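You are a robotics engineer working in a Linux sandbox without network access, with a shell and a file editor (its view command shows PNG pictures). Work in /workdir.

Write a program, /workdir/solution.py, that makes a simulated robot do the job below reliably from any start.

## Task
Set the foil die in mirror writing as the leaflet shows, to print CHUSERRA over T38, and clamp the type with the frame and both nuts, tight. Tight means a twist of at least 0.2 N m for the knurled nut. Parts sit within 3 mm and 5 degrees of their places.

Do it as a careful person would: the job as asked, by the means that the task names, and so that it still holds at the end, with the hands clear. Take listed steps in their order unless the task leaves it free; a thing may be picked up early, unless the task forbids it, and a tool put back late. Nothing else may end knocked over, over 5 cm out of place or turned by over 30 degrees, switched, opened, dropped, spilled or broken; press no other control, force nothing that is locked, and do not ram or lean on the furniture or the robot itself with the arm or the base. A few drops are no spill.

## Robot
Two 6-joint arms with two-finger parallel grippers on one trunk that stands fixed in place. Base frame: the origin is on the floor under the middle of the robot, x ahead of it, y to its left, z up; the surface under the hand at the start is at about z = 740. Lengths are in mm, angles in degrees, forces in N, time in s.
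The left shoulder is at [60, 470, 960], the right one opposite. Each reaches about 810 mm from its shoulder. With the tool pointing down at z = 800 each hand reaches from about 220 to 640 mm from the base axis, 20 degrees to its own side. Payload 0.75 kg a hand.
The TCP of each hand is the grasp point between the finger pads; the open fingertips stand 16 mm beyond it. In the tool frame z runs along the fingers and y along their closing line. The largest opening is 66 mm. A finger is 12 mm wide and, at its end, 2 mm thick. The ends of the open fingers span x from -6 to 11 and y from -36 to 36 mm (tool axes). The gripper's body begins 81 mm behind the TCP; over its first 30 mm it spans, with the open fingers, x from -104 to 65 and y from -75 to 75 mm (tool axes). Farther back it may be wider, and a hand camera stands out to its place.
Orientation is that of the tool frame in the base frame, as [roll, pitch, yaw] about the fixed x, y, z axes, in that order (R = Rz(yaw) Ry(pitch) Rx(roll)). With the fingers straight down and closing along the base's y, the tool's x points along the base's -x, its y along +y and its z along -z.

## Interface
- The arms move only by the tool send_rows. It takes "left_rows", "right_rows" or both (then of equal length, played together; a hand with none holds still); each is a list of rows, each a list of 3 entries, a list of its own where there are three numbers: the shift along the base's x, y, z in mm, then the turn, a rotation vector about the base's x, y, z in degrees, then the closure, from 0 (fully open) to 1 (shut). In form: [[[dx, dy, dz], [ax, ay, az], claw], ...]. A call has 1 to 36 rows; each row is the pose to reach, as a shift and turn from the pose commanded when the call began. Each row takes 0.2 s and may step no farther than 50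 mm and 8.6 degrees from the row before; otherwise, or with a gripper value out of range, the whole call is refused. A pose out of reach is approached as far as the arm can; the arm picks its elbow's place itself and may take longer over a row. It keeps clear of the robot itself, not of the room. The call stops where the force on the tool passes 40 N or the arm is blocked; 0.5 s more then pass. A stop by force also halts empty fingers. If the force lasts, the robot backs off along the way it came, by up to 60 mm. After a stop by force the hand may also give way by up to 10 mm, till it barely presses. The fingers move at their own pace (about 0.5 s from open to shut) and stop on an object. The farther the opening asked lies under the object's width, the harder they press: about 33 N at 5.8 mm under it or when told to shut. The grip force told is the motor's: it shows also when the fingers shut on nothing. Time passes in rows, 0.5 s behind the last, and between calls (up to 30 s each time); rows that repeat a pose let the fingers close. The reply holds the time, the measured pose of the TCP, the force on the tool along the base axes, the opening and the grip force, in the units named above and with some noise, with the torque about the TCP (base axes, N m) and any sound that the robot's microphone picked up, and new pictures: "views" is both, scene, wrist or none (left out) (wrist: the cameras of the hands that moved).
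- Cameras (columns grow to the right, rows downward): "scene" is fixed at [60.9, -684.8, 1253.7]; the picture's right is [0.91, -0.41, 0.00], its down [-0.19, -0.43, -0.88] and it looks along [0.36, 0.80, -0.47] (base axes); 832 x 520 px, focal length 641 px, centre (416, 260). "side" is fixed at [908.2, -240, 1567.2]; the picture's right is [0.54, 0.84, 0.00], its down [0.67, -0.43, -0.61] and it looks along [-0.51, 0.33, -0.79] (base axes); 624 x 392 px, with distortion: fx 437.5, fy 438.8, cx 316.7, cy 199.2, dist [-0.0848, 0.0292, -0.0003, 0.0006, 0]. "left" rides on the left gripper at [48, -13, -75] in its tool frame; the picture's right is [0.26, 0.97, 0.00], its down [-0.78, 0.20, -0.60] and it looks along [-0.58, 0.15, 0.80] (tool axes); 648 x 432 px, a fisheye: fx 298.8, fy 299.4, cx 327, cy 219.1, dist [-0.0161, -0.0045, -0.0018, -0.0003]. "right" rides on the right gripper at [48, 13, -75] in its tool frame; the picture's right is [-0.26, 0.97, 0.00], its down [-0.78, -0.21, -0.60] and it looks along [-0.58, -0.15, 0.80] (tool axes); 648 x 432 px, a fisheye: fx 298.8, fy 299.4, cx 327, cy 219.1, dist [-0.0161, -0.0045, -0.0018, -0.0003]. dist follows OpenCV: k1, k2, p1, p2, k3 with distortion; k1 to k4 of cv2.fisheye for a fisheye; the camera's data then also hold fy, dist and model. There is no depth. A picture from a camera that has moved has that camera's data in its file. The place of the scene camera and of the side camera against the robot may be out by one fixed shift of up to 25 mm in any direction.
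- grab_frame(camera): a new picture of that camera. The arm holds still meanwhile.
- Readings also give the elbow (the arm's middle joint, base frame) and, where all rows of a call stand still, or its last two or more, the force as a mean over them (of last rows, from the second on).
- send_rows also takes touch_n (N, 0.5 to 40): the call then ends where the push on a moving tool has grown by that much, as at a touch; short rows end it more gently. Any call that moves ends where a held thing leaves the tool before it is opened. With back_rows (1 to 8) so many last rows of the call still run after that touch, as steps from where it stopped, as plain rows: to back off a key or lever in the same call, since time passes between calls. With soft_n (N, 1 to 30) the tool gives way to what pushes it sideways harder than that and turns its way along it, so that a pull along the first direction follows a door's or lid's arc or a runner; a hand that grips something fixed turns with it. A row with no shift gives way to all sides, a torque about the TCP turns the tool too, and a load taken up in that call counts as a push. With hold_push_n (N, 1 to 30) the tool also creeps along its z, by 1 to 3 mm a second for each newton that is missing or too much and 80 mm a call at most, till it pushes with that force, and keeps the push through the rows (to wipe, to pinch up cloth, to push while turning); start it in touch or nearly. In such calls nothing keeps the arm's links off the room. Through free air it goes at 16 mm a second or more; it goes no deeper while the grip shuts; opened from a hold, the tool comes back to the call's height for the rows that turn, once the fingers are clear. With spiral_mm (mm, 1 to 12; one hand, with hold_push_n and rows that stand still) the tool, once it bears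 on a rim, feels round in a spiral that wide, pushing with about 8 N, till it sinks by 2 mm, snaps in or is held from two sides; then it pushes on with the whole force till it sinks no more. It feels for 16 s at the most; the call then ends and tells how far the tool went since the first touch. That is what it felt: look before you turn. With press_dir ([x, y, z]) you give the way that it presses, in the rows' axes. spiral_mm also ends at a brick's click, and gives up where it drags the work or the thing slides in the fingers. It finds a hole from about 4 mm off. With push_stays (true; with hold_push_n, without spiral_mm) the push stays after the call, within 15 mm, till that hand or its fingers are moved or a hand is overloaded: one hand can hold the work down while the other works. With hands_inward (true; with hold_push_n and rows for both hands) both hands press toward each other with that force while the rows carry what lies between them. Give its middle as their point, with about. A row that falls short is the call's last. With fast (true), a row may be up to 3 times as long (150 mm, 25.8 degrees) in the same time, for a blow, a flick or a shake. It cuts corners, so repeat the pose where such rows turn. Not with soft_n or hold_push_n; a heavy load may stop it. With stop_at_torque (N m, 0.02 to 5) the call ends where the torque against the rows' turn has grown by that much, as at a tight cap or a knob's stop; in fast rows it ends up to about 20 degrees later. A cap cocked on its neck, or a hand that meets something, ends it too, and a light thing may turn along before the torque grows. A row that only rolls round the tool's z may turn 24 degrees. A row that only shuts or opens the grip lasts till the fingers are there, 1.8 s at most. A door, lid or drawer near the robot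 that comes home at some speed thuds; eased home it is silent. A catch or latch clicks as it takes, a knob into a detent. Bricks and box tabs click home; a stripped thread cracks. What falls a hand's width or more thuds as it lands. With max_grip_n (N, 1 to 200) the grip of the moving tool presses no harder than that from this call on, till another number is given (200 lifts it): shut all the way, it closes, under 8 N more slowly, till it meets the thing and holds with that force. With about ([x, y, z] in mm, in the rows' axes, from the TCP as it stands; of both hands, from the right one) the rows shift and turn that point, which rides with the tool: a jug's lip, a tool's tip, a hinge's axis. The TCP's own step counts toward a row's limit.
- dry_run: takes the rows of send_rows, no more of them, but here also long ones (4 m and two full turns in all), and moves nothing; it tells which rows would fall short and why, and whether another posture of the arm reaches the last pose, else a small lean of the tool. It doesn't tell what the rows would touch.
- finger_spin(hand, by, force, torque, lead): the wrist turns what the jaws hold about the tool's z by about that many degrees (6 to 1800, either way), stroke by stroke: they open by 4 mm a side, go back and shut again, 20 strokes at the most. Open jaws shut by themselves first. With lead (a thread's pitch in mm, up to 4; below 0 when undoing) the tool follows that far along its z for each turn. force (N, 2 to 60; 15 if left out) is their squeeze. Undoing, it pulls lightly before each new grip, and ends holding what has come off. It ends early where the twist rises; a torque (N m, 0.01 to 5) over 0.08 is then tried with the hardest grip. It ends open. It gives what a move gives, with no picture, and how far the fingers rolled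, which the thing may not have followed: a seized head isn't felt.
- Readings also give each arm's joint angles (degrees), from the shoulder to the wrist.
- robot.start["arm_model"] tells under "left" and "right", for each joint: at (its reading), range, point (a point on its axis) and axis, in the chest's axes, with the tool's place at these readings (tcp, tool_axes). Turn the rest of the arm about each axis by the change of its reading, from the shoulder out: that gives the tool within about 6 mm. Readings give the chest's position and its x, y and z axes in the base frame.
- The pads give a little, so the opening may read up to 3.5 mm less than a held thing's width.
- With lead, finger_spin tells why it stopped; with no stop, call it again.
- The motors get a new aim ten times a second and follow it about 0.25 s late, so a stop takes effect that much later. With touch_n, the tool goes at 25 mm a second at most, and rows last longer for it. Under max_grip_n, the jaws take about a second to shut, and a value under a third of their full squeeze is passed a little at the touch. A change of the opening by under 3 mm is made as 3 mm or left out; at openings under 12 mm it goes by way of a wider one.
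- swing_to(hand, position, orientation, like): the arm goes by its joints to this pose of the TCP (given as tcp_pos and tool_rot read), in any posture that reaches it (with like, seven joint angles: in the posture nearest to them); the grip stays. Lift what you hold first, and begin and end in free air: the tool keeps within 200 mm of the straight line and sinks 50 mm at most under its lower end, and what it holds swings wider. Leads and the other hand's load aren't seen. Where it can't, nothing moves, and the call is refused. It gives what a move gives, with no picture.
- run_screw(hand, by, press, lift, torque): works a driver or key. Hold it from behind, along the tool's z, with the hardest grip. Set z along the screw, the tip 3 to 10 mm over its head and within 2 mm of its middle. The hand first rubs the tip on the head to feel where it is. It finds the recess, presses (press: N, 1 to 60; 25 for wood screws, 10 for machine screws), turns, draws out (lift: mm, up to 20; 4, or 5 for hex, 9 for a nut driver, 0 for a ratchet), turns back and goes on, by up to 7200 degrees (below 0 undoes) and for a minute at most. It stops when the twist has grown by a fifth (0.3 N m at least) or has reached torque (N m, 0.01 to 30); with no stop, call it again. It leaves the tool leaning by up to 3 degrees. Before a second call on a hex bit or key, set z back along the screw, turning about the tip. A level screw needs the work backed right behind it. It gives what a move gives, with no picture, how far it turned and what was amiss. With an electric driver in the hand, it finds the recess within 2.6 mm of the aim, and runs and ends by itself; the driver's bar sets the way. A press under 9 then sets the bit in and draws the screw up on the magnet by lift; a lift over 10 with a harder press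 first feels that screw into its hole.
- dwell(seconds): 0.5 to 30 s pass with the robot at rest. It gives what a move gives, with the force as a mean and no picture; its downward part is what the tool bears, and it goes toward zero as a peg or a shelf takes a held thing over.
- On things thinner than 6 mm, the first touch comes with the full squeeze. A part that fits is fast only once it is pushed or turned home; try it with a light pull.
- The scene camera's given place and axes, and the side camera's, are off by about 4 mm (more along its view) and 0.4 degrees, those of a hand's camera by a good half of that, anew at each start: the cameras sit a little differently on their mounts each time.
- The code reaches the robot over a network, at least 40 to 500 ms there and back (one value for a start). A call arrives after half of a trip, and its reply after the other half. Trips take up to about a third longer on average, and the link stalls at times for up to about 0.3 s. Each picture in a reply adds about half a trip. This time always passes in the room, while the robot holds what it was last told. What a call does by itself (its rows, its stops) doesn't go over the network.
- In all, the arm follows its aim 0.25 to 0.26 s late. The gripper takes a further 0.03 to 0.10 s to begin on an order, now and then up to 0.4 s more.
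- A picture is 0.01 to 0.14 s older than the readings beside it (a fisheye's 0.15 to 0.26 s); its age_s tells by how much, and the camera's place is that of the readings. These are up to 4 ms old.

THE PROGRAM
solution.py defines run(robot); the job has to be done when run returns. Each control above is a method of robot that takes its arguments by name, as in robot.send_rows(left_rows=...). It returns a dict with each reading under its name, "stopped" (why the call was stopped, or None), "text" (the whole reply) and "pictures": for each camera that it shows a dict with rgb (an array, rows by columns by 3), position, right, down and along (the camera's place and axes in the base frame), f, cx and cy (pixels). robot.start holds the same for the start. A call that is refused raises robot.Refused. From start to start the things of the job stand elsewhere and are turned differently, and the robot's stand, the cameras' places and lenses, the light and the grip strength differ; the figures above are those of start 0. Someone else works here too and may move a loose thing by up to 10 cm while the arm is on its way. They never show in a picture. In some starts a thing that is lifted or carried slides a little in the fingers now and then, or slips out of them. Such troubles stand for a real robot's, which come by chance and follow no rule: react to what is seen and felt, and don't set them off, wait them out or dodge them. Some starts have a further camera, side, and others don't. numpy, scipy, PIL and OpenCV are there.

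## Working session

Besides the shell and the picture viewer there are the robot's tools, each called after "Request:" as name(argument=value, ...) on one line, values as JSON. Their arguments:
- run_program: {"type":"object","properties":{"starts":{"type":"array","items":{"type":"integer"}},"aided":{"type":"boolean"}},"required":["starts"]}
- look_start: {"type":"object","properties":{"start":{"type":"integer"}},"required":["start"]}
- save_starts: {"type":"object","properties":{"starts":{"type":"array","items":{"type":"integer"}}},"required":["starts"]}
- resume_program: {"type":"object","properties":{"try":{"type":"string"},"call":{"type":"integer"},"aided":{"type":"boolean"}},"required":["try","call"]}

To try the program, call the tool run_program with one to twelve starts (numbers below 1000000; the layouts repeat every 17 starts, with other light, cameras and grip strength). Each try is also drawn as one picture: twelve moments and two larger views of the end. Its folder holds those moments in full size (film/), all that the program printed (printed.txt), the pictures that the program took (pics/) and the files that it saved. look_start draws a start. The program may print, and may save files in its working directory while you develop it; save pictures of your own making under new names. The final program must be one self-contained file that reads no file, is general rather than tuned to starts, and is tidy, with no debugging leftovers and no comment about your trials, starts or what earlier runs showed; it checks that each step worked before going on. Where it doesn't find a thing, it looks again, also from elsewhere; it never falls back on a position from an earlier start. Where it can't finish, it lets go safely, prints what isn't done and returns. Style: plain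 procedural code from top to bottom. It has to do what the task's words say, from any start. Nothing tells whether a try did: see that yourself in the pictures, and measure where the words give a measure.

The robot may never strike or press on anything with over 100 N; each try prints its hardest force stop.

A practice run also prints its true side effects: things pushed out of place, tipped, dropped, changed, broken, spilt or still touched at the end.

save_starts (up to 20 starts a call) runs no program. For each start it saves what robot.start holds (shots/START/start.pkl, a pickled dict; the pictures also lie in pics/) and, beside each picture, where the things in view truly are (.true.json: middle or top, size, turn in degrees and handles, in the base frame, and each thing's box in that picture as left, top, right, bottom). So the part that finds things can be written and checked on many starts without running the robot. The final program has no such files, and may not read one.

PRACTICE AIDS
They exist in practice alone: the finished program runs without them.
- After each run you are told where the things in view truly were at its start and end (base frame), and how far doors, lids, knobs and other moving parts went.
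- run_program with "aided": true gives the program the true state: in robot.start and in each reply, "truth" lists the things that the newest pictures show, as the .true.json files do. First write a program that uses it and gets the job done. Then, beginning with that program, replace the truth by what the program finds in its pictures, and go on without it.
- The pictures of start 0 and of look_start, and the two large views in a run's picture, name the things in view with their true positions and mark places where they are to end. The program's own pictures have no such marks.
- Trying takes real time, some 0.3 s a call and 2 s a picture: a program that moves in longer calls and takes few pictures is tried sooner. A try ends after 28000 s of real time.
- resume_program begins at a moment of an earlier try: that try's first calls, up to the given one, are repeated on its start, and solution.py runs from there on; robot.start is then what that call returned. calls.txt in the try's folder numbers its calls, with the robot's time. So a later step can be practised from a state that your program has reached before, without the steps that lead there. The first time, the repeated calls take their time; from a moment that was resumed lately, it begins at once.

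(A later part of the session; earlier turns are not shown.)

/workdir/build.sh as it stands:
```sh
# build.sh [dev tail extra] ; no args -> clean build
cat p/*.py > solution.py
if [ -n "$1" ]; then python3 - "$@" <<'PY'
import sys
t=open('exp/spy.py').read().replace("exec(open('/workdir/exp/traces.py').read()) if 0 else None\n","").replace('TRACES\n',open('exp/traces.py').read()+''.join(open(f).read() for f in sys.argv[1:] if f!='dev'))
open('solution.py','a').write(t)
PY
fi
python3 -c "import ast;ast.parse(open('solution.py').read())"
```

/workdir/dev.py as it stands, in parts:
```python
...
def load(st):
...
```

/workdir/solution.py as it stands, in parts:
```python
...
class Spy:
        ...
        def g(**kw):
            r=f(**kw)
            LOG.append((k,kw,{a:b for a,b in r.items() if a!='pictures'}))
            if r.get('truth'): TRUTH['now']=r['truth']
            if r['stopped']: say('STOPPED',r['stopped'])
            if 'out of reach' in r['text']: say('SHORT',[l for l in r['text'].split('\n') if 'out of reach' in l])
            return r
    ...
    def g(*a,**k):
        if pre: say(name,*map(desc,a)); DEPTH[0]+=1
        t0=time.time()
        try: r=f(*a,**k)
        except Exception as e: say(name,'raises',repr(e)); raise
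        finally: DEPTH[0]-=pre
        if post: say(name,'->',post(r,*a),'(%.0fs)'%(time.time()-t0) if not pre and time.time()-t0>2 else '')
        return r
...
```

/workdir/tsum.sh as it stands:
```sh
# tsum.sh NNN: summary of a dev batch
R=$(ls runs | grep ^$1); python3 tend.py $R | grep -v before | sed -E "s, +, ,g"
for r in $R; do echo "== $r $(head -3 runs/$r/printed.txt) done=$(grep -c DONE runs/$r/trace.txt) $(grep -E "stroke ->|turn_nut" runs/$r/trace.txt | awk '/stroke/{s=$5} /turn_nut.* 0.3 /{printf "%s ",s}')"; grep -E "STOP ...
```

Request:
run_program(starts=[63,64,65,66,67,68,69,70,71,72,73,74], aided=true)

```text
start 63: the program ran to its end; ended at 2618 s after 1032 calls; force stops 0; side effects: none; picture: runs/035_start63/film.png
truly, at the start (base frame, mm): type holder middle [505.0, 40.0, 768.0], turned 112.0 degrees; letter c type middle [502.0, -252.0, 762.0], turned 133.0 degrees; letter h type middle [360.0, 254.0, 758.0], turned -71.0 degrees; letter u type middle [395.0, 30.0, 762.0], turned 153.0 degrees; letter s type middle [624.0, 205.0, 754.0], turned -3.0 degrees; letter e type middle [387.0, -70.0, 762.0], turned 57.0 degrees; letter r type middle [410.0, -217.0, 762.0], turned -33.0 degrees; letter r type middle [394.0, 116.0, 762.0], turned -51.0 degrees; letter a type middle [375.0, -258.0, 762.0], turned -118.0 degrees; letter t type middle [556.0, -202.0, 762.0], turned 22.0 degrees; figure three type middle [488.0, 185.0, 762.0], turned 13.0 degrees; figure eight type middle [540.0, -288.0, 762.0], turned 5.0 degrees; clamp frame middle [534.0, 305.0, 752.0], turned -91.0 degrees; knurled nut middle [455.0, -152.0, 753.0], turned -153.0 degrees; knurled nut middle [580.0, -90.0, 753.0], turned 170.0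 degrees; figure six type middle [472.0, -115.0, 762.0], turned -90.0 degrees
truly, at the end (base frame, mm): type holder middle [446.0, 20.0, 768.0], turned 80.0 degrees; letter c type middle [438.0, 74.0, 775.0], turned 80.0 degrees; letter h type middle [435.0, 60.0, 775.0], turned 80.0 degrees; letter u type middle [432.0, 44.0, 775.0], turned 81.0 degrees; letter s type middle [430.0, 29.0, 775.0], turned 80.0 degrees; letter e type middle [427.0, 16.0, 775.0], turned 80.0 degrees; letter r type middle [425.0, 2.0, 775.0], turned 79.0 degrees; letter r type middle [422.0, -12.0, 775.0], turned 79.0 degrees; letter a type middle [419.0, -26.0, 775.0], turned 79.0 degrees; letter t type middle [466.0, 30.0, 775.0], turned 79.0 degrees; figure three type middle [464.0, 17.0, 775.0], turned 80.0 degrees; figure eight type middle [462.0, 5.0, 775.0], turned 79.0 degrees; clamp frame middle [446.0, 21.0, 773.0], turned 79.0 degrees; knurled nut middle [433.0, -53.0, 782.0], turned -108.0 degrees; knurled nut middle [460.0, 94.0, 782.0], turned -26.0 degrees; letter o type middle [472.0, 269.0, 762.0], turned -90.0 degrees

start 64: the program ran to its end; ended at 2656 s after 960 calls; force stops 0; side effects: none; picture: runs/035_start64/film.png
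truly, at the start (base frame, mm): type holder middle [388.0, 20.0, 768.0], turned -90.0 degrees; letter c type middle [318.0, -50.0, 762.0], turned -73.0 degrees; letter h type middle [505.0, 35.0, 762.0], turned 100.0 degrees; letter u type middle [259.0, 29.0, 747.0], turned -178.0 degrees; letter s type middle [269.0, 195.0, 754.0], turned 4.0 degrees; letter e type middle [444.0, 214.0, 762.0], turned 135.0 degrees; letter r type middle [496.0, 115.0, 762.0], turned 91.0 degrees; letter r type middle [312.0, -98.0, 762.0], turned 97.0 degrees; letter a type middle [455.0, -224.0, 762.0], turned 35.0 degrees; letter t type middle [333.0, -151.0, 762.0], turned -146.0 degrees; figure three type middle [496.0, 78.0, 762.0], turned -9.0 degrees; figure eight type middle [468.0, -298.0, 762.0], turned -70.0 degrees; clamp frame middle [452.0, 337.0, 752.0], turned 93.0 degrees; knurled nut middle [491.0, -40.0, 753.0], turned -136.0 degrees; knurled nut middle [315.0, -196.0, 753.0], turned -35.0 degrees; figure six type middle [372.0, -124.0, 762.0], turned -90.0 degrees
truly, at the end (base frame, mm): type holder middle [388.0, 20.0, 768.0], turned -91.0 degrees; letter c type middle [406.0, -31.0, 775.0], turned -91.0 degrees; letter h type middle [406.0, -16.0, 775.0], turned -91.0 degrees; letter u type middle [406.0, -1.0, 775.0], turned -91.0 degrees; letter s type middle [406.0, 12.0, 775.0], turned -91.0 degrees; letter e type middle [406.0, 26.0, 775.0], turned -91.0 degrees; letter r type middle [406.0, 39.0, 775.0], turned -91.0 degrees; letter r type middle [406.0, 54.0, 775.0], turned -91.0 degrees; letter a type middle [407.0, 68.0, 775.0], turned -91.0 degrees; letter t type middle [370.0, 7.0, 775.0], turned -91.0 degrees; figure three type middle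 [370.0, 20.0, 775.0], turned -91.0 degrees; figure eight type middle [370.0, 32.0, 775.0], turned -91.0 degrees; clamp frame middle [389.0, 19.0, 773.0], turned -91.0 degrees; knurled nut middle [387.0, -55.0, 782.0], turned 92.0 degrees; knurled nut middle [389.0, 95.0, 782.0], turned -141.0 degrees; letter o type middle [375.0, 260.0, 762.0], turned -90.0 degrees

start 65: the program ran to its end; ended at 2161 s after 914 calls; force stops 0; side effects: none; picture: runs/035_start65/film.png
truly, at the start (base frame, mm): type holder middle [387.0, 30.0, 768.0], turned -90.0 degrees; letter c type middle [330.0, -186.0, 762.0], turned 76.0 degrees; letter h type middle [491.0, 60.0, 762.0], turned 13.0 degrees; letter u type middle [476.0, 23.0, 762.0], turned 90.0 degrees; letter s type middle [433.0, 330.0, 762.0], turned -4.0 degrees; letter e type middle [392.0, 327.0, 762.0], turned 136.0 degrees; letter r type middle [340.0, 166.0, 762.0], turned 37.0 degrees; letter r type middle [481.0, 349.0, 762.0], turned 39.0 degrees; letter a type middle [533.0, -63.0, 747.0], turned -32.0 degrees; letter t type middle [441.0, -324.0, 750.0], turned -166.0 degrees; figure three type middle [305.0, 345.0, 762.0], turned 92.0 degrees; figure eight type middle [462.0, -101.0, 762.0], turned 93.0 degrees; clamp frame middle [518.0, 241.0, 751.0], turned -17.0 degrees; knurled nut middle [309.0, 76.0, 753.0], turned -60.0 degrees; knurled nut middle [336.0, -258.0, 753.0], turned -2.0 degrees; letter b type middle [307.0, 222.0, 762.0], turned -90.0 degrees
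truly, at the end (base frame, mm): type holder middle [387.0, 29.0, 768.0], turned -90.0 degrees; letter c type middle [405.0, -21.0, 775.0], turned -90.0 degrees; letter h type middle [405.0, -6.0, 775.0], turned -90.0 degrees; letter u type middle [405.0, 9.0, 775.0], turned -90.0 degrees; letter s type middle [405.0, 23.0, 775.0], turned -90.0 degrees; letter e type middle [405.0, 36.0, 775.0], turned -90.0 degrees; letter r type middle [405.0, 50.0, 775.0], turned -90.0 degrees; letter r type middle [405.0, 64.0, 775.0], turned -90.0 degrees; letter a type middle [405.0, 80.0, 775.0], turned -90.0 degrees; letter t type middle [369.0, 16.0, 775.0], turned -90.0 degrees; figure three type middle [369.0, 29.0, 775.0], turned -90.0 degrees; figure eight type middle [369.0, 42.0, 775.0], turned -90.0 degrees; clamp frame middle [388.0, 29.0, 773.0], turned -90.0 degrees; knurled nut middle [387.0, -46.0, 782.0], turned 175.0 degrees; knurled nut middle [387.0, 104.0, 782.0], turned -113.0 degrees; letter o type middle [372.0, 269.0, 762.0], turned -90.0 degrees

start 66: the program ran to its end; ended at 2526 s after 927 calls; force stops 0; side effects: none; picture: runs/035_start66/film.png
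truly, at the start (base frame, mm): type holder middle [386.0, 27.0, 768.0], turned -91.0 degrees; letter c type middle [495.0, -41.0, 762.0], turned 35.0 degrees; letter h type middle [339.0, 371.0, 748.0], turned 119.0 degrees; letter u type middle [469.0, -272.0, 762.0], turned -143.0 degrees; letter s type middle [329.0, 147.0, 762.0], turned -49.0 degrees; letter e type middle [388.0, 185.0, 762.0], turned 16.0 degrees; letter r type middle [288.0, -145.0, 762.0], turned -142.0 degrees; letter r type middle [500.0, 81.0, 762.0], turned -146.0 degrees; letter a type middle [286.0, 23.0, 762.0], turned 157.0 degrees; letter t type middle [288.0, -81.0, 762.0], turned 119.0 degrees; figure three type middle [316.0, 80.0, 762.0], turned 115.0 degrees; figure eight type middle [316.0, -219.0, 762.0], turned -110.0 degrees; clamp frame middle [514.0, 263.0, 752.0], turned -142.0 degrees; knurled nut middle [270.0, 92.0, 752.0], turned -93.0 degrees; knurled nut middle [420.0, -217.0, 753.0], turned -163.0 degrees; figure six type middle [369.0, -118.0, 762.0], turned -91.0 degrees
truly, at the end (base frame, mm): type holder middle [385.0, 26.0, 768.0], turned -92.0 degrees; letter c type middle [401.0, -26.0, 775.0], turned -92.0 degrees; letter h type middle [402.0, -11.0, 775.0], turned -92.0 degrees; letter u type middle [402.0, 4.0, 775.0], turned -92.0 degrees; letter s type middle [403.0, 17.0, 775.0], turned -92.0 degrees; letter e type middle [403.0, 30.0, 775.0], turned -92.0 degrees; letter r type middle [404.0, 61.0, 775.0], turned -92.0 degrees; letter r type middle [404.0, 45.0, 775.0], turned -92.0 degrees; letter a type middle [404.0, 76.0, 775.0], turned -92.0 degrees; letter t type middle [367.0, 13.0, 775.0], turned -92.0 degrees; figure three type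 middle [367.0, 26.0, 775.0], turned -92.0 degrees; figure eight type middle [367.0, 40.0, 775.0], turned -92.0 degrees; clamp frame middle [385.0, 25.0, 773.0], turned -92.0 degrees; knurled nut middle [387.0, 101.0, 782.0], turned -81.0 degrees; knurled nut middle [382.0, -49.0, 782.0], turned 103.0 degrees; letter o type middle [373.0, 266.0, 762.0], turned -91.0 degrees

start 67: the program ran to its end; ended at 2197 s after 944 calls; force stops 0; side effects: none; picture: runs/035_start67/film.png
truly, at the start (base frame, mm): type holder middle [385.0, -117.0, 768.0], turned -90.0 degrees; letter c type middle [290.0, -87.0, 762.0], turned -120.0 degrees; letter h type middle [300.0, -196.0, 762.0], turned -120.0 degrees; letter u type middle [501.0, -293.0, 762.0], turned -172.0 degrees; letter s type middle [340.0, 64.0, 762.0], turned -7.0 degrees; letter e type middle [428.0, 5.0, 762.0], turned -172.0 degrees; letter r type middle [499.0, -22.0, 762.0], turned -72.0 degrees; letter r type middle [299.0, 199.0, 762.0], turned -78.0 degrees; letter a type middle [354.0, -401.0, 762.0], turned -47.0 degrees; letter t type middle [453.0, -39.0, 762.0], turned -44.0 degrees; figure three type middle [492.0, 127.0, 762.0], turned 40.0 degrees; figure eight type middle [470.0, -200.0, 762.0], turned -27.0 degrees; clamp frame middle [459.0, 190.0, 752.0], turned -2.0 degrees; knurled nut middle [395.0, -318.0, 753.0], turned -38.0 degrees; knurled nut middle [454.0, -266.0, 753.0], turned -28.0 degrees; letter o type middle [369.0, 122.0, 762.0], turned -90.0 degrees
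truly, at the end (base frame, mm): type holder middle [381.0, -119.0, 768.0], turned -87.0 degrees; letter c type middle [402.0, -168.0, 775.0], turned -87.0 degrees; letter h type middle [401.0, -154.0, 775.0], turned -87.0 degrees; letter u type middle [400.0, -138.0, 775.0], turned -87.0 degrees; letter s type middle [399.0, -125.0, 775.0], turned -87.0 degrees; letter e type middle [399.0, -112.0, 775.0], turned -87.0 degrees; letter r type middle [398.0, -98.0, 775.0], turned -87.0 degrees; letter r type middle [397.0, -84.0, 775.0], turned -87.0 degrees; letter a type middle [396.0, -69.0, 775.0], turned -87.0 degrees; letter t type middle [364.0, -132.0, 775.0], turned -87.0 degrees; figure three type middle [363.0, -119.0, 775.0], turned -87.0 degrees; figure eight type middle [362.0, -107.0, 775.0], turned -87.0 degrees; clamp frame middle [382.0, -119.0, 773.0], turned -87.0 degrees; knurled nut middle [377.0, -44.0, 782.0], turned 18.0 degrees; knurled nut middle [385.0, -193.0, 781.0], turned 143.0 degrees; figure six type middle [371.0, -262.0, 762.0], turned -90.0 degrees

start 68: the program ran to its end; ended at 2603 s after 1033 calls; force stops 0; side effects: none; picture: runs/035_start68/film.png
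truly, at the start (base frame, mm): type holder middle [499.0, 26.0, 768.0], turned 73.0 degrees; letter c type middle [402.0, -249.0, 762.0], turned 116.0 degrees; letter h type middle [331.0, 78.0, 762.0], turned -13.0 degrees; letter u type middle [441.0, 178.0, 762.0], turned -141.0 degrees; letter s type middle [329.0, 163.0, 762.0], turned -17.0 degrees; letter e type middle [367.0, 143.0, 762.0], turned 6.0 degrees; letter r type middle [334.0, 36.0, 762.0], turned 66.0 degrees; letter r type middle [360.0, 322.0, 762.0], turned 28.0 degrees; letter a type middle [495.0, -284.0, 762.0], turned 114.0 degrees; letter t type middle [359.0, -199.0, 762.0], turned 12.0 degrees; figure three type middle [364.0, 95.0, 762.0], turned -19.0 degrees; figure eight type middle [375.0, -118.0, 762.0], turned 135.0 degrees; clamp frame middle [555.0, 270.0, 752.0], turned -177.0 degrees; knurled nut middle [356.0, -53.0, 753.0], turned 12.0 degrees; knurled nut middle [332.0, -286.0, 753.0], turned 110.0 degrees; figure six type middle [422.0, -115.0, 762.0], turned -90.0 degrees
truly, at the end (base frame, mm): type holder middle [449.0, 16.0, 768.0], turned 70.0 degrees; letter c type middle [449.0, 70.0, 775.0], turned 70.0 degrees; letter h type middle [444.0, 56.0, 775.0], turned 70.0 degrees; letter u type middle [438.0, 41.0, 775.0], turned 70.0 degrees; letter s type middle [434.0, 29.0, 775.0], turned 70.0 degrees; letter e type middle [429.0, 17.0, 775.0], turned 70.0 degrees; letter r type middle [425.0, 3.0, 775.0], turned 70.0 degrees; letter r type middle [419.0, -11.0, 775.0], turned 70.0 degrees; letter a type middle [414.0, -25.0, 775.0], turned 70.0 degrees; letter t type middle [470.0, 21.0, 775.0], turned 70.0 degrees; figure three type middle [465.0, 9.0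, 775.0], turned 70.0 degrees; figure eight type middle [461.0, -2.0, 775.0], turned 70.0 degrees; clamp frame middle [449.0, 17.0, 773.0], turned 70.0 degrees; knurled nut middle [475.0, 87.0, 782.0], turned -12.0 degrees; knurled nut middle [423.0, -54.0, 782.0], turned 164.0 degrees; letter o type middle [422.0, 269.0, 762.0], turned -90.0 degrees

start 69: the program ran to its end; ended at 2805 s after 1035 calls; force stops 0; side effects: none; picture: runs/035_start69/film.png
truly, at the start (base frame, mm): type holder middle [486.0, -22.0, 768.0], turned -90.0 degrees; letter c type middle [364.0, 13.0, 754.0], turned 10.0 degrees; letter h type middle [434.0, 218.0, 762.0], turned -180.0 degrees; letter u type middle [414.0, -20.0, 762.0], turned 66.0 degrees; letter s type middle [555.0, 16.0, 762.0], turned -56.0 degrees; letter e type middle [377.0, 131.0, 762.0], turned -110.0 degrees; letter r type middle [377.0, -317.0, 762.0], turned -21.0 degrees; letter r type middle [446.0, 298.0, 762.0], turned 109.0 degrees; letter a type middle [498.0, -354.0, 758.0], turned 153.0 degrees; letter t type middle [446.0, -325.0, 762.0], turned -160.0 degrees; figure three type middle [477.0, 108.0, 762.0], turned -154.0 degrees; figure eight type middle [537.0, -202.0, 762.0], turned -137.0 degrees; clamp frame middle [617.0, 202.0, 751.0], turned 10.0 degrees; knurled nut middle [446.0, -202.0, 753.0], turned -1.0 degrees; knurled nut middle [466.0, -263.0, 753.0], turned -81.0 degrees; figure six type middle [471.0, -167.0, 762.0], turned -90.0 degrees
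truly, at the end (base frame, mm): type holder middle [451.0, -18.0, 768.0], turned -72.0 degrees; letter c type middle [484.0, -61.0, 775.0], turned -73.0 degrees; letter h type middle [479.0, -47.0, 775.0], turned -73.0 degrees; letter u type middle [474.0, -33.0, 775.0], turned -72.0 degrees; letter s type middle [470.0, -20.0, 775.0], turned -72.0 degrees; letter e type middle [466.0, -7.0, 775.0], turned -72.0 degrees; letter r type middle [457.0, 21.0, 775.0], turned -72.0 degrees; letter r type middle [461.0, 7.0, 775.0], turned -72.0 degrees; letter a type middle [452.0, 35.0, 775.0], turned -72.0 degrees; letter t type middle [438.0, -36.0, 775.0], turned -72.0 degrees; figure three type middle [434.0, -24.0, 775.0], turned -72.0 degrees; figure eight type middle [430.0, -12.0, 775.0], turned -72.0 degrees; clamp frame middle [451.0, -19.0, 773.0], turned -72.0 degrees; knurled nut middle [474.0, -90.0, 782.0], turned -48.0 degrees; knurled nut middle [428.0, 53.0, 782.0], turned -20.0 degrees; letter o type middle [472.0, 217.0, 762.0], turned -90.0 degrees

start 70: the program ran to its end; ended at 3526 s after 1286 calls; force stops 1, the hardest at 40 N; side effects: none; picture: runs/035_start70/film.png
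truly, at the start (base frame, mm): type holder middle [580.0, 21.0, 768.0], turned 70.0 degrees; letter c type middle [452.0, -159.0, 762.0], turned -16.0 degrees; letter h type middle [436.0, 2.0, 762.0], turned -17.0 degrees; letter u type middle [528.0, -226.0, 762.0], turned 7.0 degrees; letter s type middle [555.0, 366.0, 757.0], turned 15.0 degrees; letter e type middle [482.0, -1.0, 762.0], turned -17.0 degrees; letter r type middle [485.0, 151.0, 762.0], turned 169.0 degrees; letter r type middle [404.0, 159.0, 747.0], turned -169.0 degrees; letter a type middle [617.0, -250.0, 762.0], turned 43.0 degrees; letter t type middle [494.0, -234.0, 762.0], turned 103.0 degrees; figure three type middle [446.0, 290.0, 762.0], turned 46.0 degrees; figure eight type middle [493.0, -315.0, 746.0], turned -13.0 degrees; clamp frame middle [676.0, 306.0, 749.0], turned -89.0 degrees; knurled nut middle [563.0, -119.0, 753.0], turned -25.0 degrees; knurled nut middle [498.0, -185.0, 753.0], turned -89.0 degrees; figure six type middle [522.0, -115.0, 762.0], turned -90.0 degrees
truly, at the end (base frame, mm): type holder middle [448.0, 19.0, 768.0], turned 79.0 degrees; letter c type middle [439.0, 73.0, 775.0], turned 79.0 degrees; letter h type middle [436.0, 59.0, 775.0], turned 79.0 degrees; letter u type middle [434.0, 44.0, 775.0], turned 79.0 degrees; letter s type middle [431.0, 30.0, 775.0], turned 79.0 degrees; letter e type middle [429.0, 16.0, 775.0], turned 79.0 degrees; letter r type middle [426.0, 2.0, 775.0], turned 79.0 degrees; letter r type middle [423.0, -13.0, 775.0], turned 79.0 degrees; letter a type middle [421.0, -27.0, 775.0], turned 79.0 degrees; letter t type middle [467.0, 29.0, 775.0], turned 79.0 degrees; figure three type middle [465.0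, 16.0, 775.0], turned 79.0 degrees; figure eight type middle [463.0, 4.0, 775.0], turned 79.0 degrees; clamp frame middle [447.0, 20.0, 773.0], turned 79.0 degrees; knurled nut middle [461.0, 93.0, 782.0], turned -132.0 degrees; knurled nut middle [434.0, -54.0, 782.0], turned 162.0 degrees; letter b type middle [457.0, 222.0, 762.0], turned -90.0 degrees

start 71: the program ran to its end; ended at 2826 s after 1013 calls; force stops 0; side effects: none; picture: runs/035_start71/film.png
truly, at the start (base frame, mm): type holder middle [396.0, 66.0, 768.0], turned -4.0 degrees; letter c type middle [440.0, -243.0, 762.0], turned 179.0 degrees; letter h type middle [528.0, 79.0, 762.0], turned -93.0 degrees; letter u type middle [344.0, -35.0, 762.0], turned -124.0 degrees; letter s type middle [584.0, -19.0, 746.0], turned 3.0 degrees; letter e type middle [483.0, -102.0, 762.0], turned -123.0 degrees; letter r type middle [426.0, -289.0, 762.0], turned -60.0 degrees; letter r type middle [400.0, -17.0, 762.0], turned 67.0 degrees; letter a type middle [498.0, -175.0, 762.0], turned -119.0 degrees; letter t type middle [532.0, -68.0, 762.0], turned -85.0 degrees; figure three type middle [434.0, 311.0, 762.0], turned 128.0 degrees; figure eight type middle [527.0, -14.0, 762.0], turned 59.0 degrees; clamp frame middle [529.0, 303.0, 752.0], turned -87.0 degrees; knurled nut middle [366.0, 141.0, 753.0], turned 175.0 degrees; knurled nut middle [445.0, -17.0, 753.0], turned -41.0 degrees; letter b type middle [357.0, 222.0, 762.0], turned -90.0 degrees
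truly, at the end (base frame, mm): type holder middle [397.0, 83.0, 768.0], turned 7.0 degrees; letter c type middle [446.0, 108.0, 775.0], turned 7.0 degrees; letter h type middle [431.0, 106.0, 775.0], turned 7.0 degrees; letter u type middle [416.0, 104.0, 775.0], turned 7.0 degrees; letter s type middle [403.0, 102.0, 775.0], turned 7.0 degrees; letter e type middle [390.0, 101.0, 775.0], turned 7.0 degrees; letter r type middle [360.0, 97.0, 775.0], turned 7.0 degrees; letter r type middle [376.0, 99.0, 775.0], turned 7.0 degrees; letter a type middle [345.0, 95.0, 775.0], turned 7.0 degrees; letter t type middle [413.0, 67.0, 775.0], turned 7.0 degrees; figure three type middle [400.0, 66.0, 775.0], turned 7.0 degrees; figure eight type middle [388.0, 64.0, 775.0], turned 7.0 degrees; clamp frame middle [398.0, 84.0, 773.0], turned 7.0 degrees; knurled nut middle [472.0, 93.0, 782.0], turned 120.0 degrees; knurled nut middle [323.0, 74.0, 782.0], turned 39.0 degrees; letter o type middle [422.0, 269.0, 762.0], turned -90.0 degrees

start 72: the program ran to its end; ended at 2312 s after 914 calls; force stops 0; side effects: none; picture: runs/035_start72/film.png
truly, at the start (base frame, mm): type holder middle [397.0, 48.0, 768.0], turned 90.0 degrees; letter c type middle [302.0, -18.0, 762.0], turned 49.0 degrees; letter h type middle [301.0, 345.0, 762.0], turned -118.0 degrees; letter u type middle [371.0, -268.0, 762.0], turned -81.0 degrees; letter s type middle [401.0, 234.0, 762.0], turned 3.0 degrees; letter e type middle [501.0, -106.0, 762.0], turned -161.0 degrees; letter r type middle [392.0, 173.0, 762.0], turned 28.0 degrees; letter r type middle [280.0, 35.0, 762.0], turned -166.0 degrees; letter a type middle [323.0, -340.0, 754.0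], turned 113.0 degrees; letter t type middle [429.0, -325.0, 750.0], turned -158.0 degrees; figure three type middle [282.0, 86.0, 762.0], turned 12.0 degrees; figure eight type middle [488.0, -43.0, 762.0], turned -90.0 degrees; clamp frame middle [494.0, 267.0, 752.0], turned -64.0 degrees; knurled nut middle [497.0, 35.0, 753.0], turned 158.0 degrees; knurled nut middle [467.0, -276.0, 753.0], turned 163.0 degrees; figure six type middle [372.0, -115.0, 762.0], turned -90.0 degrees
truly, at the end (base frame, mm): type holder middle [396.0, 48.0, 768.0], turned 89.0 degrees; letter c type middle [379.0, 99.0, 775.0], turned 89.0 degrees; letter h type middle [379.0, 84.0, 775.0], turned 89.0 degrees; letter u type middle [379.0, 69.0, 775.0], turned 89.0 degrees; letter s type middle [378.0, 56.0, 775.0], turned 89.0 degrees; letter e type middle [378.0, 40.0, 775.0], turned 89.0 degrees; letter r type middle [378.0, 12.0, 775.0], turned 89.0 degrees; letter r type middle [378.0, 26.0, 775.0], turned 89.0 degrees; letter a type middle [378.0, -3.0, 775.0], turned 89.0 degrees; letter t type middle [414.0, 60.0, 775.0], turned 89.0 degrees; figure three type middle [414.0, 47.0, 775.0], turned 89.0 degrees; figure eight type middle [414.0, 35.0, 775.0], turned 89.0 degrees; clamp frame middle [396.0, 48.0, 773.0], turned 89.0 degrees; knurled nut middle [397.0, 123.0, 782.0], turned -177.0 degrees; knurled nut middle [395.0, -27.0, 782.0], turned -93.0 degrees; letter o type middle [372.0, 269.0, 762.0], turned -90.0 degrees

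start 73: the program ran to its end; ended at 2613 s after 1024 calls; force stops 0; side effects: none; picture: runs/035_start73/film.png
truly, at the start (base frame, mm): type holder middle [437.0, 80.0, 768.0], turned -90.0 degrees; letter c type middle [511.0, 99.0, 762.0], turned 134.0 degrees; letter h type middle [379.0, 235.0, 762.0], turned -136.0 degrees; letter u type middle [351.0, 17.0, 762.0], turned -154.0 degrees; letter s type middle [338.0, 354.0, 762.0], turned 120.0 degrees; letter e type middle [527.0, 168.0, 762.0], turned 100.0 degrees; letter r type middle [301.0, 61.0, 747.0], turned -180.0 degrees; letter r type middle [332.0, -59.0, 762.0], turned 166.0 degrees; letter a type middle [313.0, -207.0, 754.0], turned -166.0 degrees; letter t type middle [470.0, -42.0, 762.0], turned 9.0 degrees; figure three type middle [382.0, 316.0, 762.0], turned -157.0 degrees; figure eight type middle [547.0, 39.0, 762.0], turned 9.0 degrees; clamp frame middle [546.0, 269.0, 752.0], turned -147.0 degrees; knurled nut middle [357.0, 148.0, 753.0], turned -38.0 degrees; knurled nut middle [359.0, -198.0, 753.0], turned -165.0 degrees; figure six type middle [422.0, -65.0, 762.0], turned -90.0 degrees
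truly, at the end (base frame, mm): type holder middle [415.0, 85.0, 768.0], turned -106.0 degrees; letter c type middle [419.0, 31.0, 775.0], turned -106.0 degrees; letter h type middle [423.0, 45.0, 775.0], turned -106.0 degrees; letter u type middle [427.0, 60.0, 775.0], turned -106.0 degrees; letter s type middle [431.0, 73.0, 775.0], turned -106.0 degrees; letter e type middle [434.0, 85.0, 775.0], turned -106.0 degrees; letter r type middle [442.0, 114.0, 775.0], turned -106.0 degrees; letter r type middle [438.0, 99.0, 775.0], turned -106.0 degrees; letter a type middle [447.0, 128.0, 775.0], turned -106.0 degrees; letter t type middle [395.0, 77.0, 775.0], turned -106.0 degrees; figure three type middle [398.0, 89.0, 775.0], turned -106.0 degrees; figure eight type middle [402.0, 102.0, 775.0], turned -106.0 degrees; clamp frame middle [416.0, 84.0, 773.0], turned -106.0 degrees; knurled nut middle [395.0, 13.0, 782.0], turned 143.0 degrees; knurled nut middle [436.0, 157.0, 782.0], turned -77.0 degrees; letter o type middle [422.0, 319.0, 762.0], turned -90.0 degrees

start 74: the program ran to its end; ended at 2916 s after 1094 calls; force stops 0; side effects: none; picture: runs/035_start74/film.png
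truly, at the start (base frame, mm): type holder middle [487.0, -20.0, 768.0], turned -90.0 degrees; letter c type middle [383.0, -128.0, 762.0], turned -60.0 degrees; letter h type middle [583.0, 13.0, 762.0], turned -16.0 degrees; letter u type middle [465.0, -328.0, 762.0], turned 146.0 degrees; letter s type middle [386.0, 22.0, 762.0], turned 140.0 degrees; letter e type middle [490.0, 279.0, 762.0], turned 108.0 degrees; letter r type middle [570.0, -118.0, 762.0], turned 109.0 degrees; letter r type middle [418.0, -76.0, 762.0], turned 139.0 degrees; letter a type middle [527.0, -374.0, 750.0], turned 11.0 degrees; letter t type middle [529.0, -140.0, 762.0], turned -106.0 degrees; figure three type middle [379.0, 62.0, 762.0], turned -70.0 degrees; figure eight type middle [555.0, -302.0, 762.0], turned -169.0 degrees; clamp frame middle [593.0, 202.0, 752.0], turned 95.0 degrees; knurled nut middle [593.0, -203.0, 753.0], turned 56.0 degrees; knurled nut middle [491.0, -208.0, 753.0], turned -109.0 degrees; letter b type middle [407.0, 172.0, 762.0], turned -90.0 degrees
truly, at the end (base frame, mm): type holder middle [449.0, -22.0, 768.0], turned -73.0 degrees; letter c type middle [482.0, -65.0, 775.0], turned -73.0 degrees; letter h type middle [477.0, -51.0, 775.0], turned -73.0 degrees; letter u type middle [472.0, -36.0, 775.0], turned -73.0 degrees; letter s type middle [469.0, -23.0, 775.0], turned -73.0 degrees; letter e type middle [465.0, -11.0, 775.0], turned -73.0 degrees; letter r type middle [461.0, 2.0, 775.0], turned -73.0 degrees; letter r type middle [456.0, 17.0, 775.0], turned -73.0 degrees; letter a type middle [451.0, 32.0, 775.0], turned -73.0 degrees; letter t type middle [436.0, -39.0, 775.0], turned -73.0 degrees; figure three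 type middle [432.0, -27.0, 775.0], turned -73.0 degrees; figure eight type middle [428.0, -15.0, 775.0], turned -73.0 degrees; clamp frame middle [450.0, -22.0, 773.0], turned -73.0 degrees; knurled nut middle [427.0, 50.0, 782.0], turned -155.0 degrees; knurled nut middle [471.0, -93.0, 782.0], turned 130.0 degrees; letter o type middle [472.0, 219.0, 762.0], turned -90.0 degrees
```

```bash
cd /workdir; bash tsum.sh 035; python3 tnut.py 035 | cut -c1-190
```

```text
035_start63 slides 3 calls 1032 t 2617.7
 end C+0.3 H+1.4 U+0.7 S-0.6 E-0.8 R-0.7 R-0.1 A+1.0 T+0.4 3+0.7 8+1.4 framez25 nutz34 nutz34
035_start64 slides 3 calls 960 t 2655.8
 end C-0.8 H-0.4 U+0.2 S+1.0 E+0.1 R+1.4 R+1.3 A+2.6 T+0.4 3+0.8 8+1.7 framez25 nutz34 nutz34
035_start65 slides 0 calls 914 t 2160.6
 end C-1.5 H-1.1 U-0.5 S-0.7 E-0.6 R-0.3 R+0.6 A-0.1 T+0.1 3+0.5 8+0.4 framez25 nutz34 nutz34
035_start66 slides 3 calls 927 t 2526.2
 end C-0.1 H+0.3 U+0.9 S+1.7 E+1.8 R+1.0 R-0.0 A+0.3 T+0.7 3+1.1 8+0.0 framez25 nutz34 nutz34
035_start67 slides 4 calls 944 t 2196.8
 end C-1.5 H-0.1 U-0.5 S+0.2 E+0.4 R+0.6 R+1.5 A+1.8 T-0.8 3-0.4 8+0.4 framez25 nutz34 nutz33
035_start68 slides 5 calls 1033 t 2603.2
 end C-0.8 H-0.2 U-0.8 S+0.4 E+0.5 R+0.3 R-0.0 A+0.5 T-1.0 3-0.6 8+0.6 framez25 nutz34 nutz34
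035_start69 slides 3 calls 1035 t 2804.7
 end C-0.4 H+0.1 U+0.9 S+1.1 E+0.6 R+0.0 R+0.4 A+0.9 T+0.2 3+1.0 8+1.2 framez25 nutz34 nutz34
035_start70 slides 4 calls 1286 t 3525.9
 end C-0.2 H+0.9 U+1.4 S+0.9 E-0.2 R-0.2 R-0.6 A+0.6 T+0.5 3+0.8 8+1.5 framez25 nutz34 nutz34
035_start71 slides 2 calls 1013 t 2826.0
 end C+0.2 H+0.4 U+0.9 S+1.6 E+1.6 R+1.8 R+0.6 A+0.8 T+1.0 3+1.4 8+2.2 framez25 nutz34 nutz34
035_start72 slides 3 calls 914 t 2312.1
 end C-0.8 H-0.4 U+0.2 S+1.0 E-1.9 R-1.6 R-0.7 A-0.4 T-0.6 3-0.2 8+0.7 framez25 nutz34 nutz34
035_start73 slides 2 calls 1024 t 2612.8
 end C-0.7 H+0.1 U+0.2 S+0.4 E+1.2 R+0.9 R+0.3 A+0.8 T+0.3 3+1.3 8+0.6 framez25 nutz34 nutz34
035_start74 slides 3 calls 1094 t 2916.2
 end C-0.7 H-0.2 U-0.4 S+0.1 E+0.6 R+1.3 R+0.4 A-0.1 T-0.4 3+0.3 8+0.6 framez25 nutz34 nutz34
== 035_start63  done=1 0.46 0.33 0.48 0.40 
 549 1873 seat_nut raises Mishap(' 4 (right hand): the held thing left the tool; the commanded pose is now the
== 035_start64  done=1 0.49 0.41 0.48 0.42 
== 035_start65  done=1 0.43 0.40 0.31 0.41 
== 035_start66  done=1 0.48 0.40 0.46 0.43 
 392 1500 pick raises Mishap(' 7 (left hand): the held thing left the tool; the commanded pose is now the meas
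== 035_start67  done=1 0.44 0.44 0.47 0.41 
 187 642 pick raises Mishap(' 10 (right hand): the held thing left the tool; the commanded pose is now the mea
 349 1178 pick raises Mishap(' 9 (left hand): the held thing left the tool; the commanded pose is now the meas
 397 1356 seat_frame raises Mishap(' 7 (right hand): the held thing left the tool; the commanded pose is now t
== 035_start68  done=1 0.44 0.37 0.50 0.41 
== 035_start69  done=1 0.46 0.40 0.44 0.43 
== 035_start70  done=1 0.50 0.37 0.49 0.41 
 115 397 STOPPED  5 (right hand): the force on the tool passed its limit at 40 N (the readings are from after 
 115 399 drag raises Mishap(' 5 (right hand): the force on the tool passed its limit at 40 N (the readings are
 468 1599 seat_type raises Mishap(' 8 (right hand): the held thing left the tool; the commanded pose is now th
== 035_start71  done=1 0.45 0.30 0.40 0.40 
== 035_start72  done=1 0.38 0.38 0.43 0.42 
== 035_start73  done=1 0.36 0.41 0.37 0.40 
 288 1037 pick raises Mishap(' 8 (left hand): the held thing left the tool; the commanded pose is now the meas
== 035_start74  done=1 0.44 0.40 0.43 0.42 
035_start63 523 l first 0 hold[3.3 0.1 17.2] err[0.1 1.1 1.5] miss[0.1 -0.1 -0.4] [-2.5 -1. 39.9] FEEL stop hold[3.4 0.1 15.2] [0.8 0. 37.7] h38.0 h36.0 h37.2 h37.5
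035_start63 548 r second 0 stop
035_start63 572 r second 0 hold[2.2 0. 15.9] err[0.2 -0.6 2.1] miss[-0.3 0.4 0.5] [2.1 -0.7 41.7] FEEL stop hold[2.1 0. 16.4] [-0.9 0.6 37.7] h37.4 h40.2 h36.1 h37.4
035_start64 461 r first 0 hold[4.6 0.2 17.5] err[0.2 0.1 1. ] miss[-0. 0.1 -0.3] [-1.1 0.7 37.4] hold[4.9 0. 19. ] [-1. 0.8 35.9] h37.2 h40.2 h37.1 h36.0
035_start64 496 l second 0 hold[2.1 -0. 17.7] err[-0.6 0.3 1.6] miss[0.3 -0.1 0.1] [1.2 1.9 38.4] hold[6.7 0.2 17.3] [-3.1 -0.1 38.9] h36.2 h38.3 h35.8 h37.6
035_start65 401 r first 0 hold[4.4 0.2 17.2] err[0.1 0.6 0.3] miss[0.1 -0.2 0.3] [-0.5 0.4 37.3] hold[4.5 0.2 17.4] [-0.4 0.4 37.1] h37.0 h36.2 h36.8 h37.3
035_start65 436 l second 0 hold[1.9 -0. 15.1] err[0. 1.8 1.4] miss[-0.1 -0.3 -0.4] [1.8 1.3 41. ] FEEL stop hold[2.1 -0.1 13.6] [-2.1 -0.4 37.1] h36.7 h41.2 h36.2 h36.8
035_start66 438 r first 0 hold[2.9 0.1 18.7] err[0.1 0.4 1.4] miss[-0. 0. -0.] [-1.7 0.5 36.8] hold[4.2 0.2 18.1] [-0.7 -0.3 37.4] h37.8 h38.1 h37.0 h36.5
035_start66 471 l second 0 hold[2.4 -0.1 17.5] err[0.2 1.7 1.1] miss[-0.6 0.2 -0.3] [-1.7 -0.3 37.3] hold[2.7 -0.1 17.1] [-1.7 -0.2 37.3] h36.1 h41.3 h35.2 h37.1
035_start67 438 r first 0 hold[1.7 0. 16.5] err[0.5 -1.1 0.3] miss[0.2 0.5 0.4] [0.5 0.7 36.1] hold[2.7 -0.1 16.2] [1. -0.1 36.4] h37.3 h37.4 h37.1 h36.8
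035_start67 457 r second 0 hold[1.2 0. 17.3] err[-0.8 -0.3 1.1] miss[-0.7 -0.2 0.1] [-1. -0.2 40.6] FEEL stop hold[-0. 0.1 15.9] [0.3 -1.1 38.3] h39.3 h36.4 h37.4 h38.0
035_start68 532 l first 0 hold[1.4 -0. 16.8] err[-1.7 0.3 1.4] miss[0.3 -0.1 -0.3] [-0.6 -2.1 40.8] FEEL stop hold[1.3 -0.1 16.5] [-0.2 1.4 37.4] h38.0 h38.8 h37.1 h36.7
035_start68 564 r second 0 hold[0. 0.1 15.8] err[-0.6 -0.2 1. ] miss[0.4 0. 0.4] [0.3 -0.3 40.5] FEEL stop hold[-1.1 -0. 13.9] [-0.8 0.5 37.4] h37.4 h38.6 h36.2 h36.8
035_start69 518 r first 0 hold[1.6 0. 17.4] err[-0.8 -0.3 1.5] miss[-0.6 -0.4 -0. ] [0.6 -0.7 37.1] hold[1.6 0.1 17.4] [0.6 -0.7 37.1] h37.7 h36.9 h36.4 h37.1
035_start69 553 l second 0 hold[2. -0.1 15.6] err[-1.2 1.2 0.7] miss[0. -0.3 0. ] [0.3 0.7 39.2] FEEL stop hold[3.2 -0.1 14.3] [-0.8 -0.1 37. ] h37.6 h34.1 h36.1 h36.8
035_start70 772 l first 0 hold[3.8 -0.2 18.2] err[-0.5 -0.1 1.6] miss[-0.3 -0.5 -0.3] [0.3 -0.9 37.3] hold[4. -0. 18.1] [0.5 -0.7 37.4] h38.3 h34.7 h37.2 h36.7
035_start70 799 r second 0 hold[1.9 -0. 15.6] err[0.1 -0.3 1.8] miss[0.1 0.4 -0.5] [0.6 -1. 40. ] FEEL stop hold[2.5 -0.1 14.7] [-1.3 1.5 36.8] h37.9 h34.5 h38.0 h36.5
035_start71 533 l first 0 hold[1.4 0. 17.2] err[-0.2 0.1 1. ] miss[0.4 0.1 -0.3] [0.6 -0.7 40.4] FEEL hold[1.9 -0.2 15.5] [0. -0.3 37.7] h37.9 h38.5 h37.3 h36.3
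035_start71 560 r second 0 hold[1.4 0.2 16.9] err[-0.8 -0.5 -0.3] miss[0.1 -0.2 -0.1] [-0.2 0.4 37. ] hold[1.9 0.2 18.3] [-0.2 0.1 35.6] h37.4 h39.0 h36.5 h36.5
035_start72 413 l first 0 hold[0.7 -0.1 17.7] err[-0.1 -0.1 1.4] miss[-0.8 -0.2 -0.3] [-3.3 -0. 38.2] hold[4.1 -0. 15.8] [-0.3 0.2 38.5]
035_start72 425 l first 1 hold[4.2 -0. 15.5] err[-0.2 0.8 0.7] miss[0.4 0.1 -0.4] [0.8 -0.1 37.2] hold[4.4 -0.1 15.4] [1. -0.1 37.3] h36.3 h36.3 h36.2 h37.8
035_start72 443 r second 0 hold[0.8 0.1 17.3] err[-0.9 -0.7 1.1] miss[-0.3 -0.3 -0.3] [-1. 0.2 37.5] hold[0.2 0.2 17.4] [-0.5 0.3 37.4] h37.5 h39.9 h36.4 h37.1
035_start73 522 l first 0 hold[2.3 -0.1 15.4] err[-0.4 0.3 0.2] miss[0.6 0.1 1.5] [0.3 -0.2 36.6] hold[2.5 -0.1 15.3] [0.1 -0.2 36.6] h38.1 h36.3 h36.8 h37.7
035_start73 562 l second 0 hold[4.6 0.1 18.3] err[0.1 0.3 1.9] miss[0.2 -0.2 -0.3] [-0.7 -0.1 37.9] hold[3.8 -0. 17.9] [-0.2 0.5 38.4] h37.7 h38.5 h36.3 h36.6
035_start74 584 r first 0 hold[1.1 0.1 15.4] err[-0.7 -0.2 1.4] miss[-0.3 -0.4 -0. ] [-1.1 0.6 37. ] hold[2.4 0.1 15.3] [0.1 -0.2 37. ] h38.1 h38.3 h36.8 h37.3
035_start74 633 l second 0 hold[1.7 -0. 15.2] err[-0.6 1.2 1.9] miss[-0.5 0.6 -0.3] [1.6 0.8 41.5] FEEL stop hold[2.6 -0. 13.8] [-1.3 -0.4 37.8] h36.3 h41.8 h35.7 h35.9
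```

View /workdir/runs/035_start64/film.png

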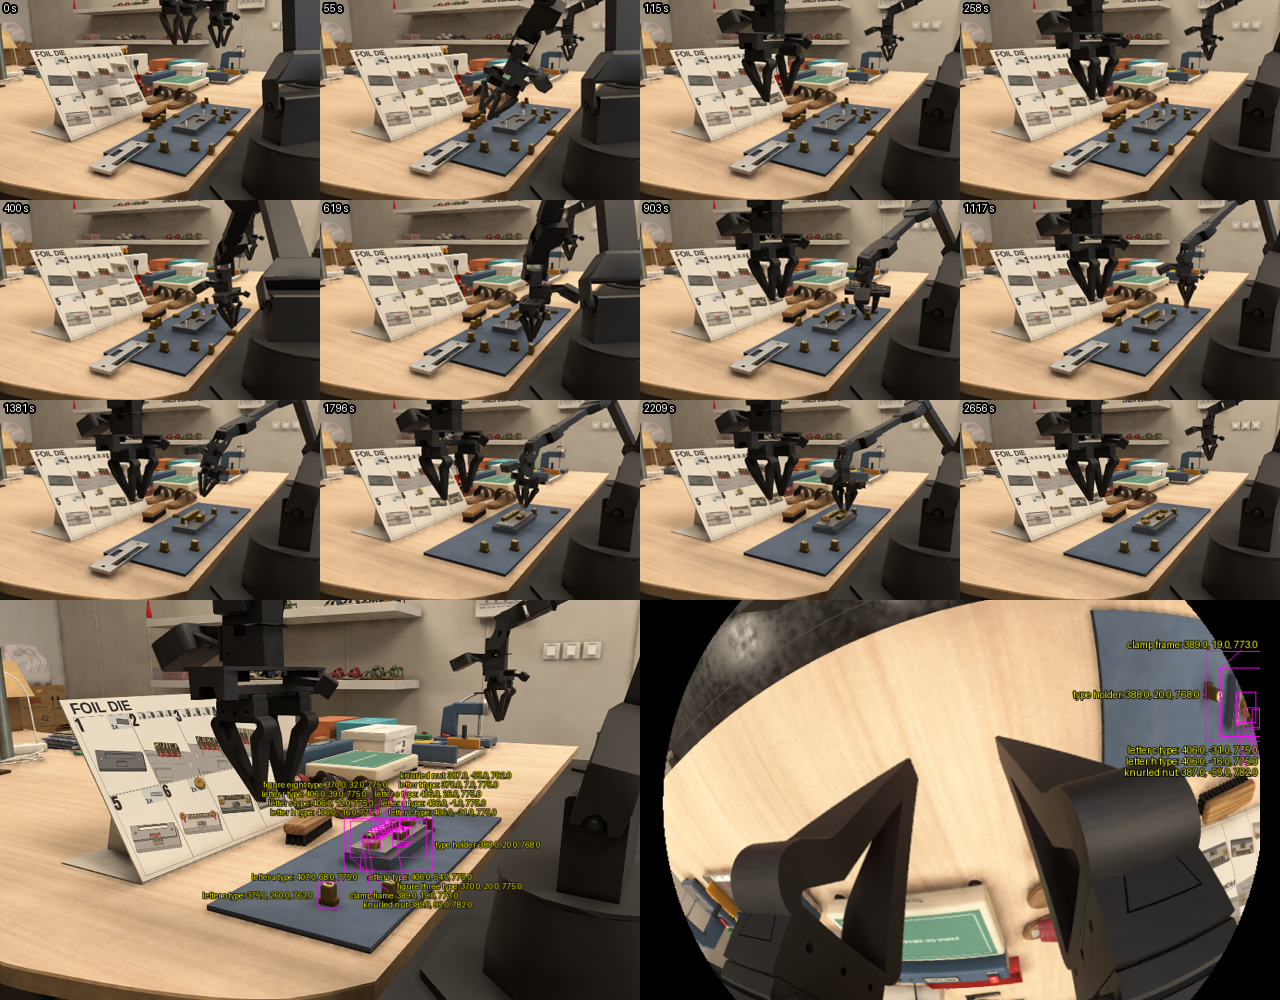

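```bash
cd /workdir && ls runs/035_start64/film start0/pics; python3 -c "
import json,glob
f=glob.glob('shots/*/pics/000_scene.true.json')[0]; d=json.load(open(f)); print(f); print(json.dumps(d)[:1500])"; grep check_type runs/035_start64/trace.txt | tail -24 | awk '{printf "%s:%s%s ", $1,$5,$7}'
```

```text
runs/035_start64/film:
00_0s.png
01_55s.png
02_115s.png
03_258s.png
04_400s.png
05_619s.png
06_903s.png
07_1117s.png
08_1381s.png
09_1796s.png
10_2209s.png
11_2656s.png

start0/pics:
000_left.json
000_left.png
000_right.json
000_right.png
000_scene.json
000_scene.png
000_side.json
000_side.png
shots/3/pics/000_scene.true.json
{"time_s": 0.0, "things": [{"name": "type holder", "centre": [396.0, 66.0, 768.0], "size": [185.0, 80.0, 40.0], "yaw": -4.0, "tilt": 0, "foot_top_z": [748.0, 788.0], "box": [346, 293, 505, 362]}, {"name": "letter c type", "centre": [440.0, -243.0, 762.0], "size": [14.0, 24.0, 28.0], "yaw": 179.0, "tilt": 0, "foot_top_z": [748.0, 776.0], "box": [455, 228, 467, 248]}, {"name": "letter h type", "centre": [528.0, 79.0, 762.0], "size": [16.0, 24.0, 28.0], "yaw": -93.0, "tilt": 0, "foot_top_z": [748.0, 776.0], "box": [316, 298, 338, 324]}, {"name": "letter u type", "centre": [344.0, -35.0, 762.0], "size": [15.0, 24.0, 28.0], "yaw": -124.0, "tilt": 0, "foot_top_z": [748.0, 776.0], "box": [475, 285, 495, 310]}, {"name": "letter s type", "centre": [584.0, -19.0, 746.0], "size": [12.0, 24.0, 28.0], "yaw": 3.0, "tilt": 90, "foot_top_z": [740.0, 752.0], "box": [313, 279, 335, 294]}, {"name": "letter e type", "centre": [483.0, -102.0, 762.0], "size": [13.0, 24.0, 28.0], "yaw": -123.0, "tilt": 0, "foot_top_z": [748.0, 776.0], "box": [399, 254, 416, 277]}, {"name": "letter r type", "centre": [426.0, -289.0, 762.0], "size": [14.0, 24.0, 28.0], "yaw": -60.0, "tilt":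 0, "foot_top_z": [748.0, 776.0], "box": [468, 221, 484, 239]}, {"name": "letter r type", "centre": [400.0, -17.0, 762.0], "size": [14.0, 24.0, 28.0], "yaw": 67.0, "tilt": 0, "foot_top_z": [748.0, 776.0], "box": [432, 284, 452, 308]}, {"name": "letter a type", "centre": [498.0, -175.0, 762.0], "size": [15.0, 24.0, 28.0], "yaw": -11
406:R0.5 420:E0.1 426:R-0.4 426:C0.3 426:8-0.0 426:31.1 426:A0.0 426:H0.6 426:T0.4 426:E0.2 426:S1.5 426:U1.1 426:R-0.9 452:R1.1 452:C-0.1 452:80.9 452:30.3 452:A1.5 452:H0.1 452:T-0.2 452:E0.5 452:S1.0 452:U0.5 452:R0.6 
```

```bash
cd /workdir && bash build.sh && python3 - <<'E'
import ast,re,builtins
src=open('solution.py').read(); T=ast.parse(src)
loads=[n.id for n in ast.walk(T) if isinstance(n,ast.Name) and isinstance(n.ctx,ast.Load)]
top=[n.name for n in T.body if isinstance(n,(ast.FunctionDef,ast.ClassDef))]+[t.id for n in T.body if isinstance(n,ast.Assign) for x in n.targets for t in ast.walk(x) if isinstance(t,ast.Name) and isinstance(t.ctx,ast.Store)]
print('unused top',[n for n in top if n not in loads]); print('dups',{n for n in top if top.count(n)>1})
for f in [n for n in T.body if isinstance(n,ast.FunctionDef)]:
    L={n.id for n in ast.walk(f) if isinstance(n,ast.Name) and isinstance(n.ctx,ast.Load)}
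    St={n.id for n in ast.walk(f) if isinstance(n,ast.Name) and isinstance(n.ctx,ast.Store)}|{a.arg for g in ast.walk(f) if isinstance(g,ast.arguments) for a in g.args+[x for x in (g.vararg,g.kwarg) if x]}|{n.name for n in ast.walk(f) if isinstance(n,(ast.FunctionDef,ast.ExceptHandler)) and n is not f}
    if St-L-{'_',None}: print(f.name,'unused',St-L-{'_',None})
    u=L-St-set(top)-set(dir(builtins))-{'np','cv2','suppress','chain','Rotation','least_squares'}
    if u: print(f.name,'undefined',u)
attrs_l={n.attr for n in ast.walk(T) if isinstance(n,ast.Attribute) and isinstance(n.ctx,ast.Load)}
kw={k.arg for n in ast.walk(T) if isinstance(n,ast.Call) and getattr(n.func,'id','')=='Record' for k in n.keywords}|{n.attr for n in ast.walk(T) if isinstance(n,ast.Attribute) and isinstance(n.ctx,ast.Store)}
print('unread attrs',kw-attrs_l)
print('lines',src.count('\n'),'longest',max(map(len,src.split('\n'))), 'over140',sum(len(l)>140 for l in src.split('\n')))
print(re.findall(r'.*(?:truth|open\(|pickle|print\(|debug|TODO|earlier run).*',src))
E
tail -22 solution.py; md5sum solution.py
```

```text
unused top ['run']
dups set()
leverage unused {'arm'}
move undefined {'pace'}
unread attrs {None}
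lines 2208 longest 145 over140 7
['        print(f"Not done: {S.task} and all that follows ({trouble}).")']
    find_parts()
    persist("bringing the holder within reach", holder_in_reach)
    frame, *nuts = clamp_seats()
    set_die(type_seats(), frame, nuts)


def run(robot):
    S.robot, S.reply, S.task = robot, robot.start, "finding the parts"
    S.things, S.reserved, S.vain, S.lined_up, S.surveys = [], [], [], False, 0
    S.arms = [Record(name=name, side=side, shoulder=np.array([60.0, 470 * side, 960]), error=np.zeros(9), bias=np.zeros((2, 6)),
                     direction=np.ones(6), closure=0.0, force=FIRM, mat_colour=(0, 0), load=None, parked=True, astray=False)
              for name, side in (("left", 1), ("right", -1))]
    S.holder = Record(kind="holder", shape=HOLDER_SHAPE, pose=np.eye(4), glyph=None, seat=None, target=None)
    S.frame = Record(kind="frame", shape=FRAME_SHAPE, pose=np.eye(4), glyph=None, seat=None)
    try:
        do_job()
    except Exception as trouble:
        print(f"Not done: {S.task} and all that follows ({trouble}).")
    for step in (set_aside, lower_load, park):
        for arm in S.arms:
            with suppress(Mishap, Unfinished, robot.Refused):
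                step(arm)
e285263d831b4187a8cf129acc529d77  solution.py
```

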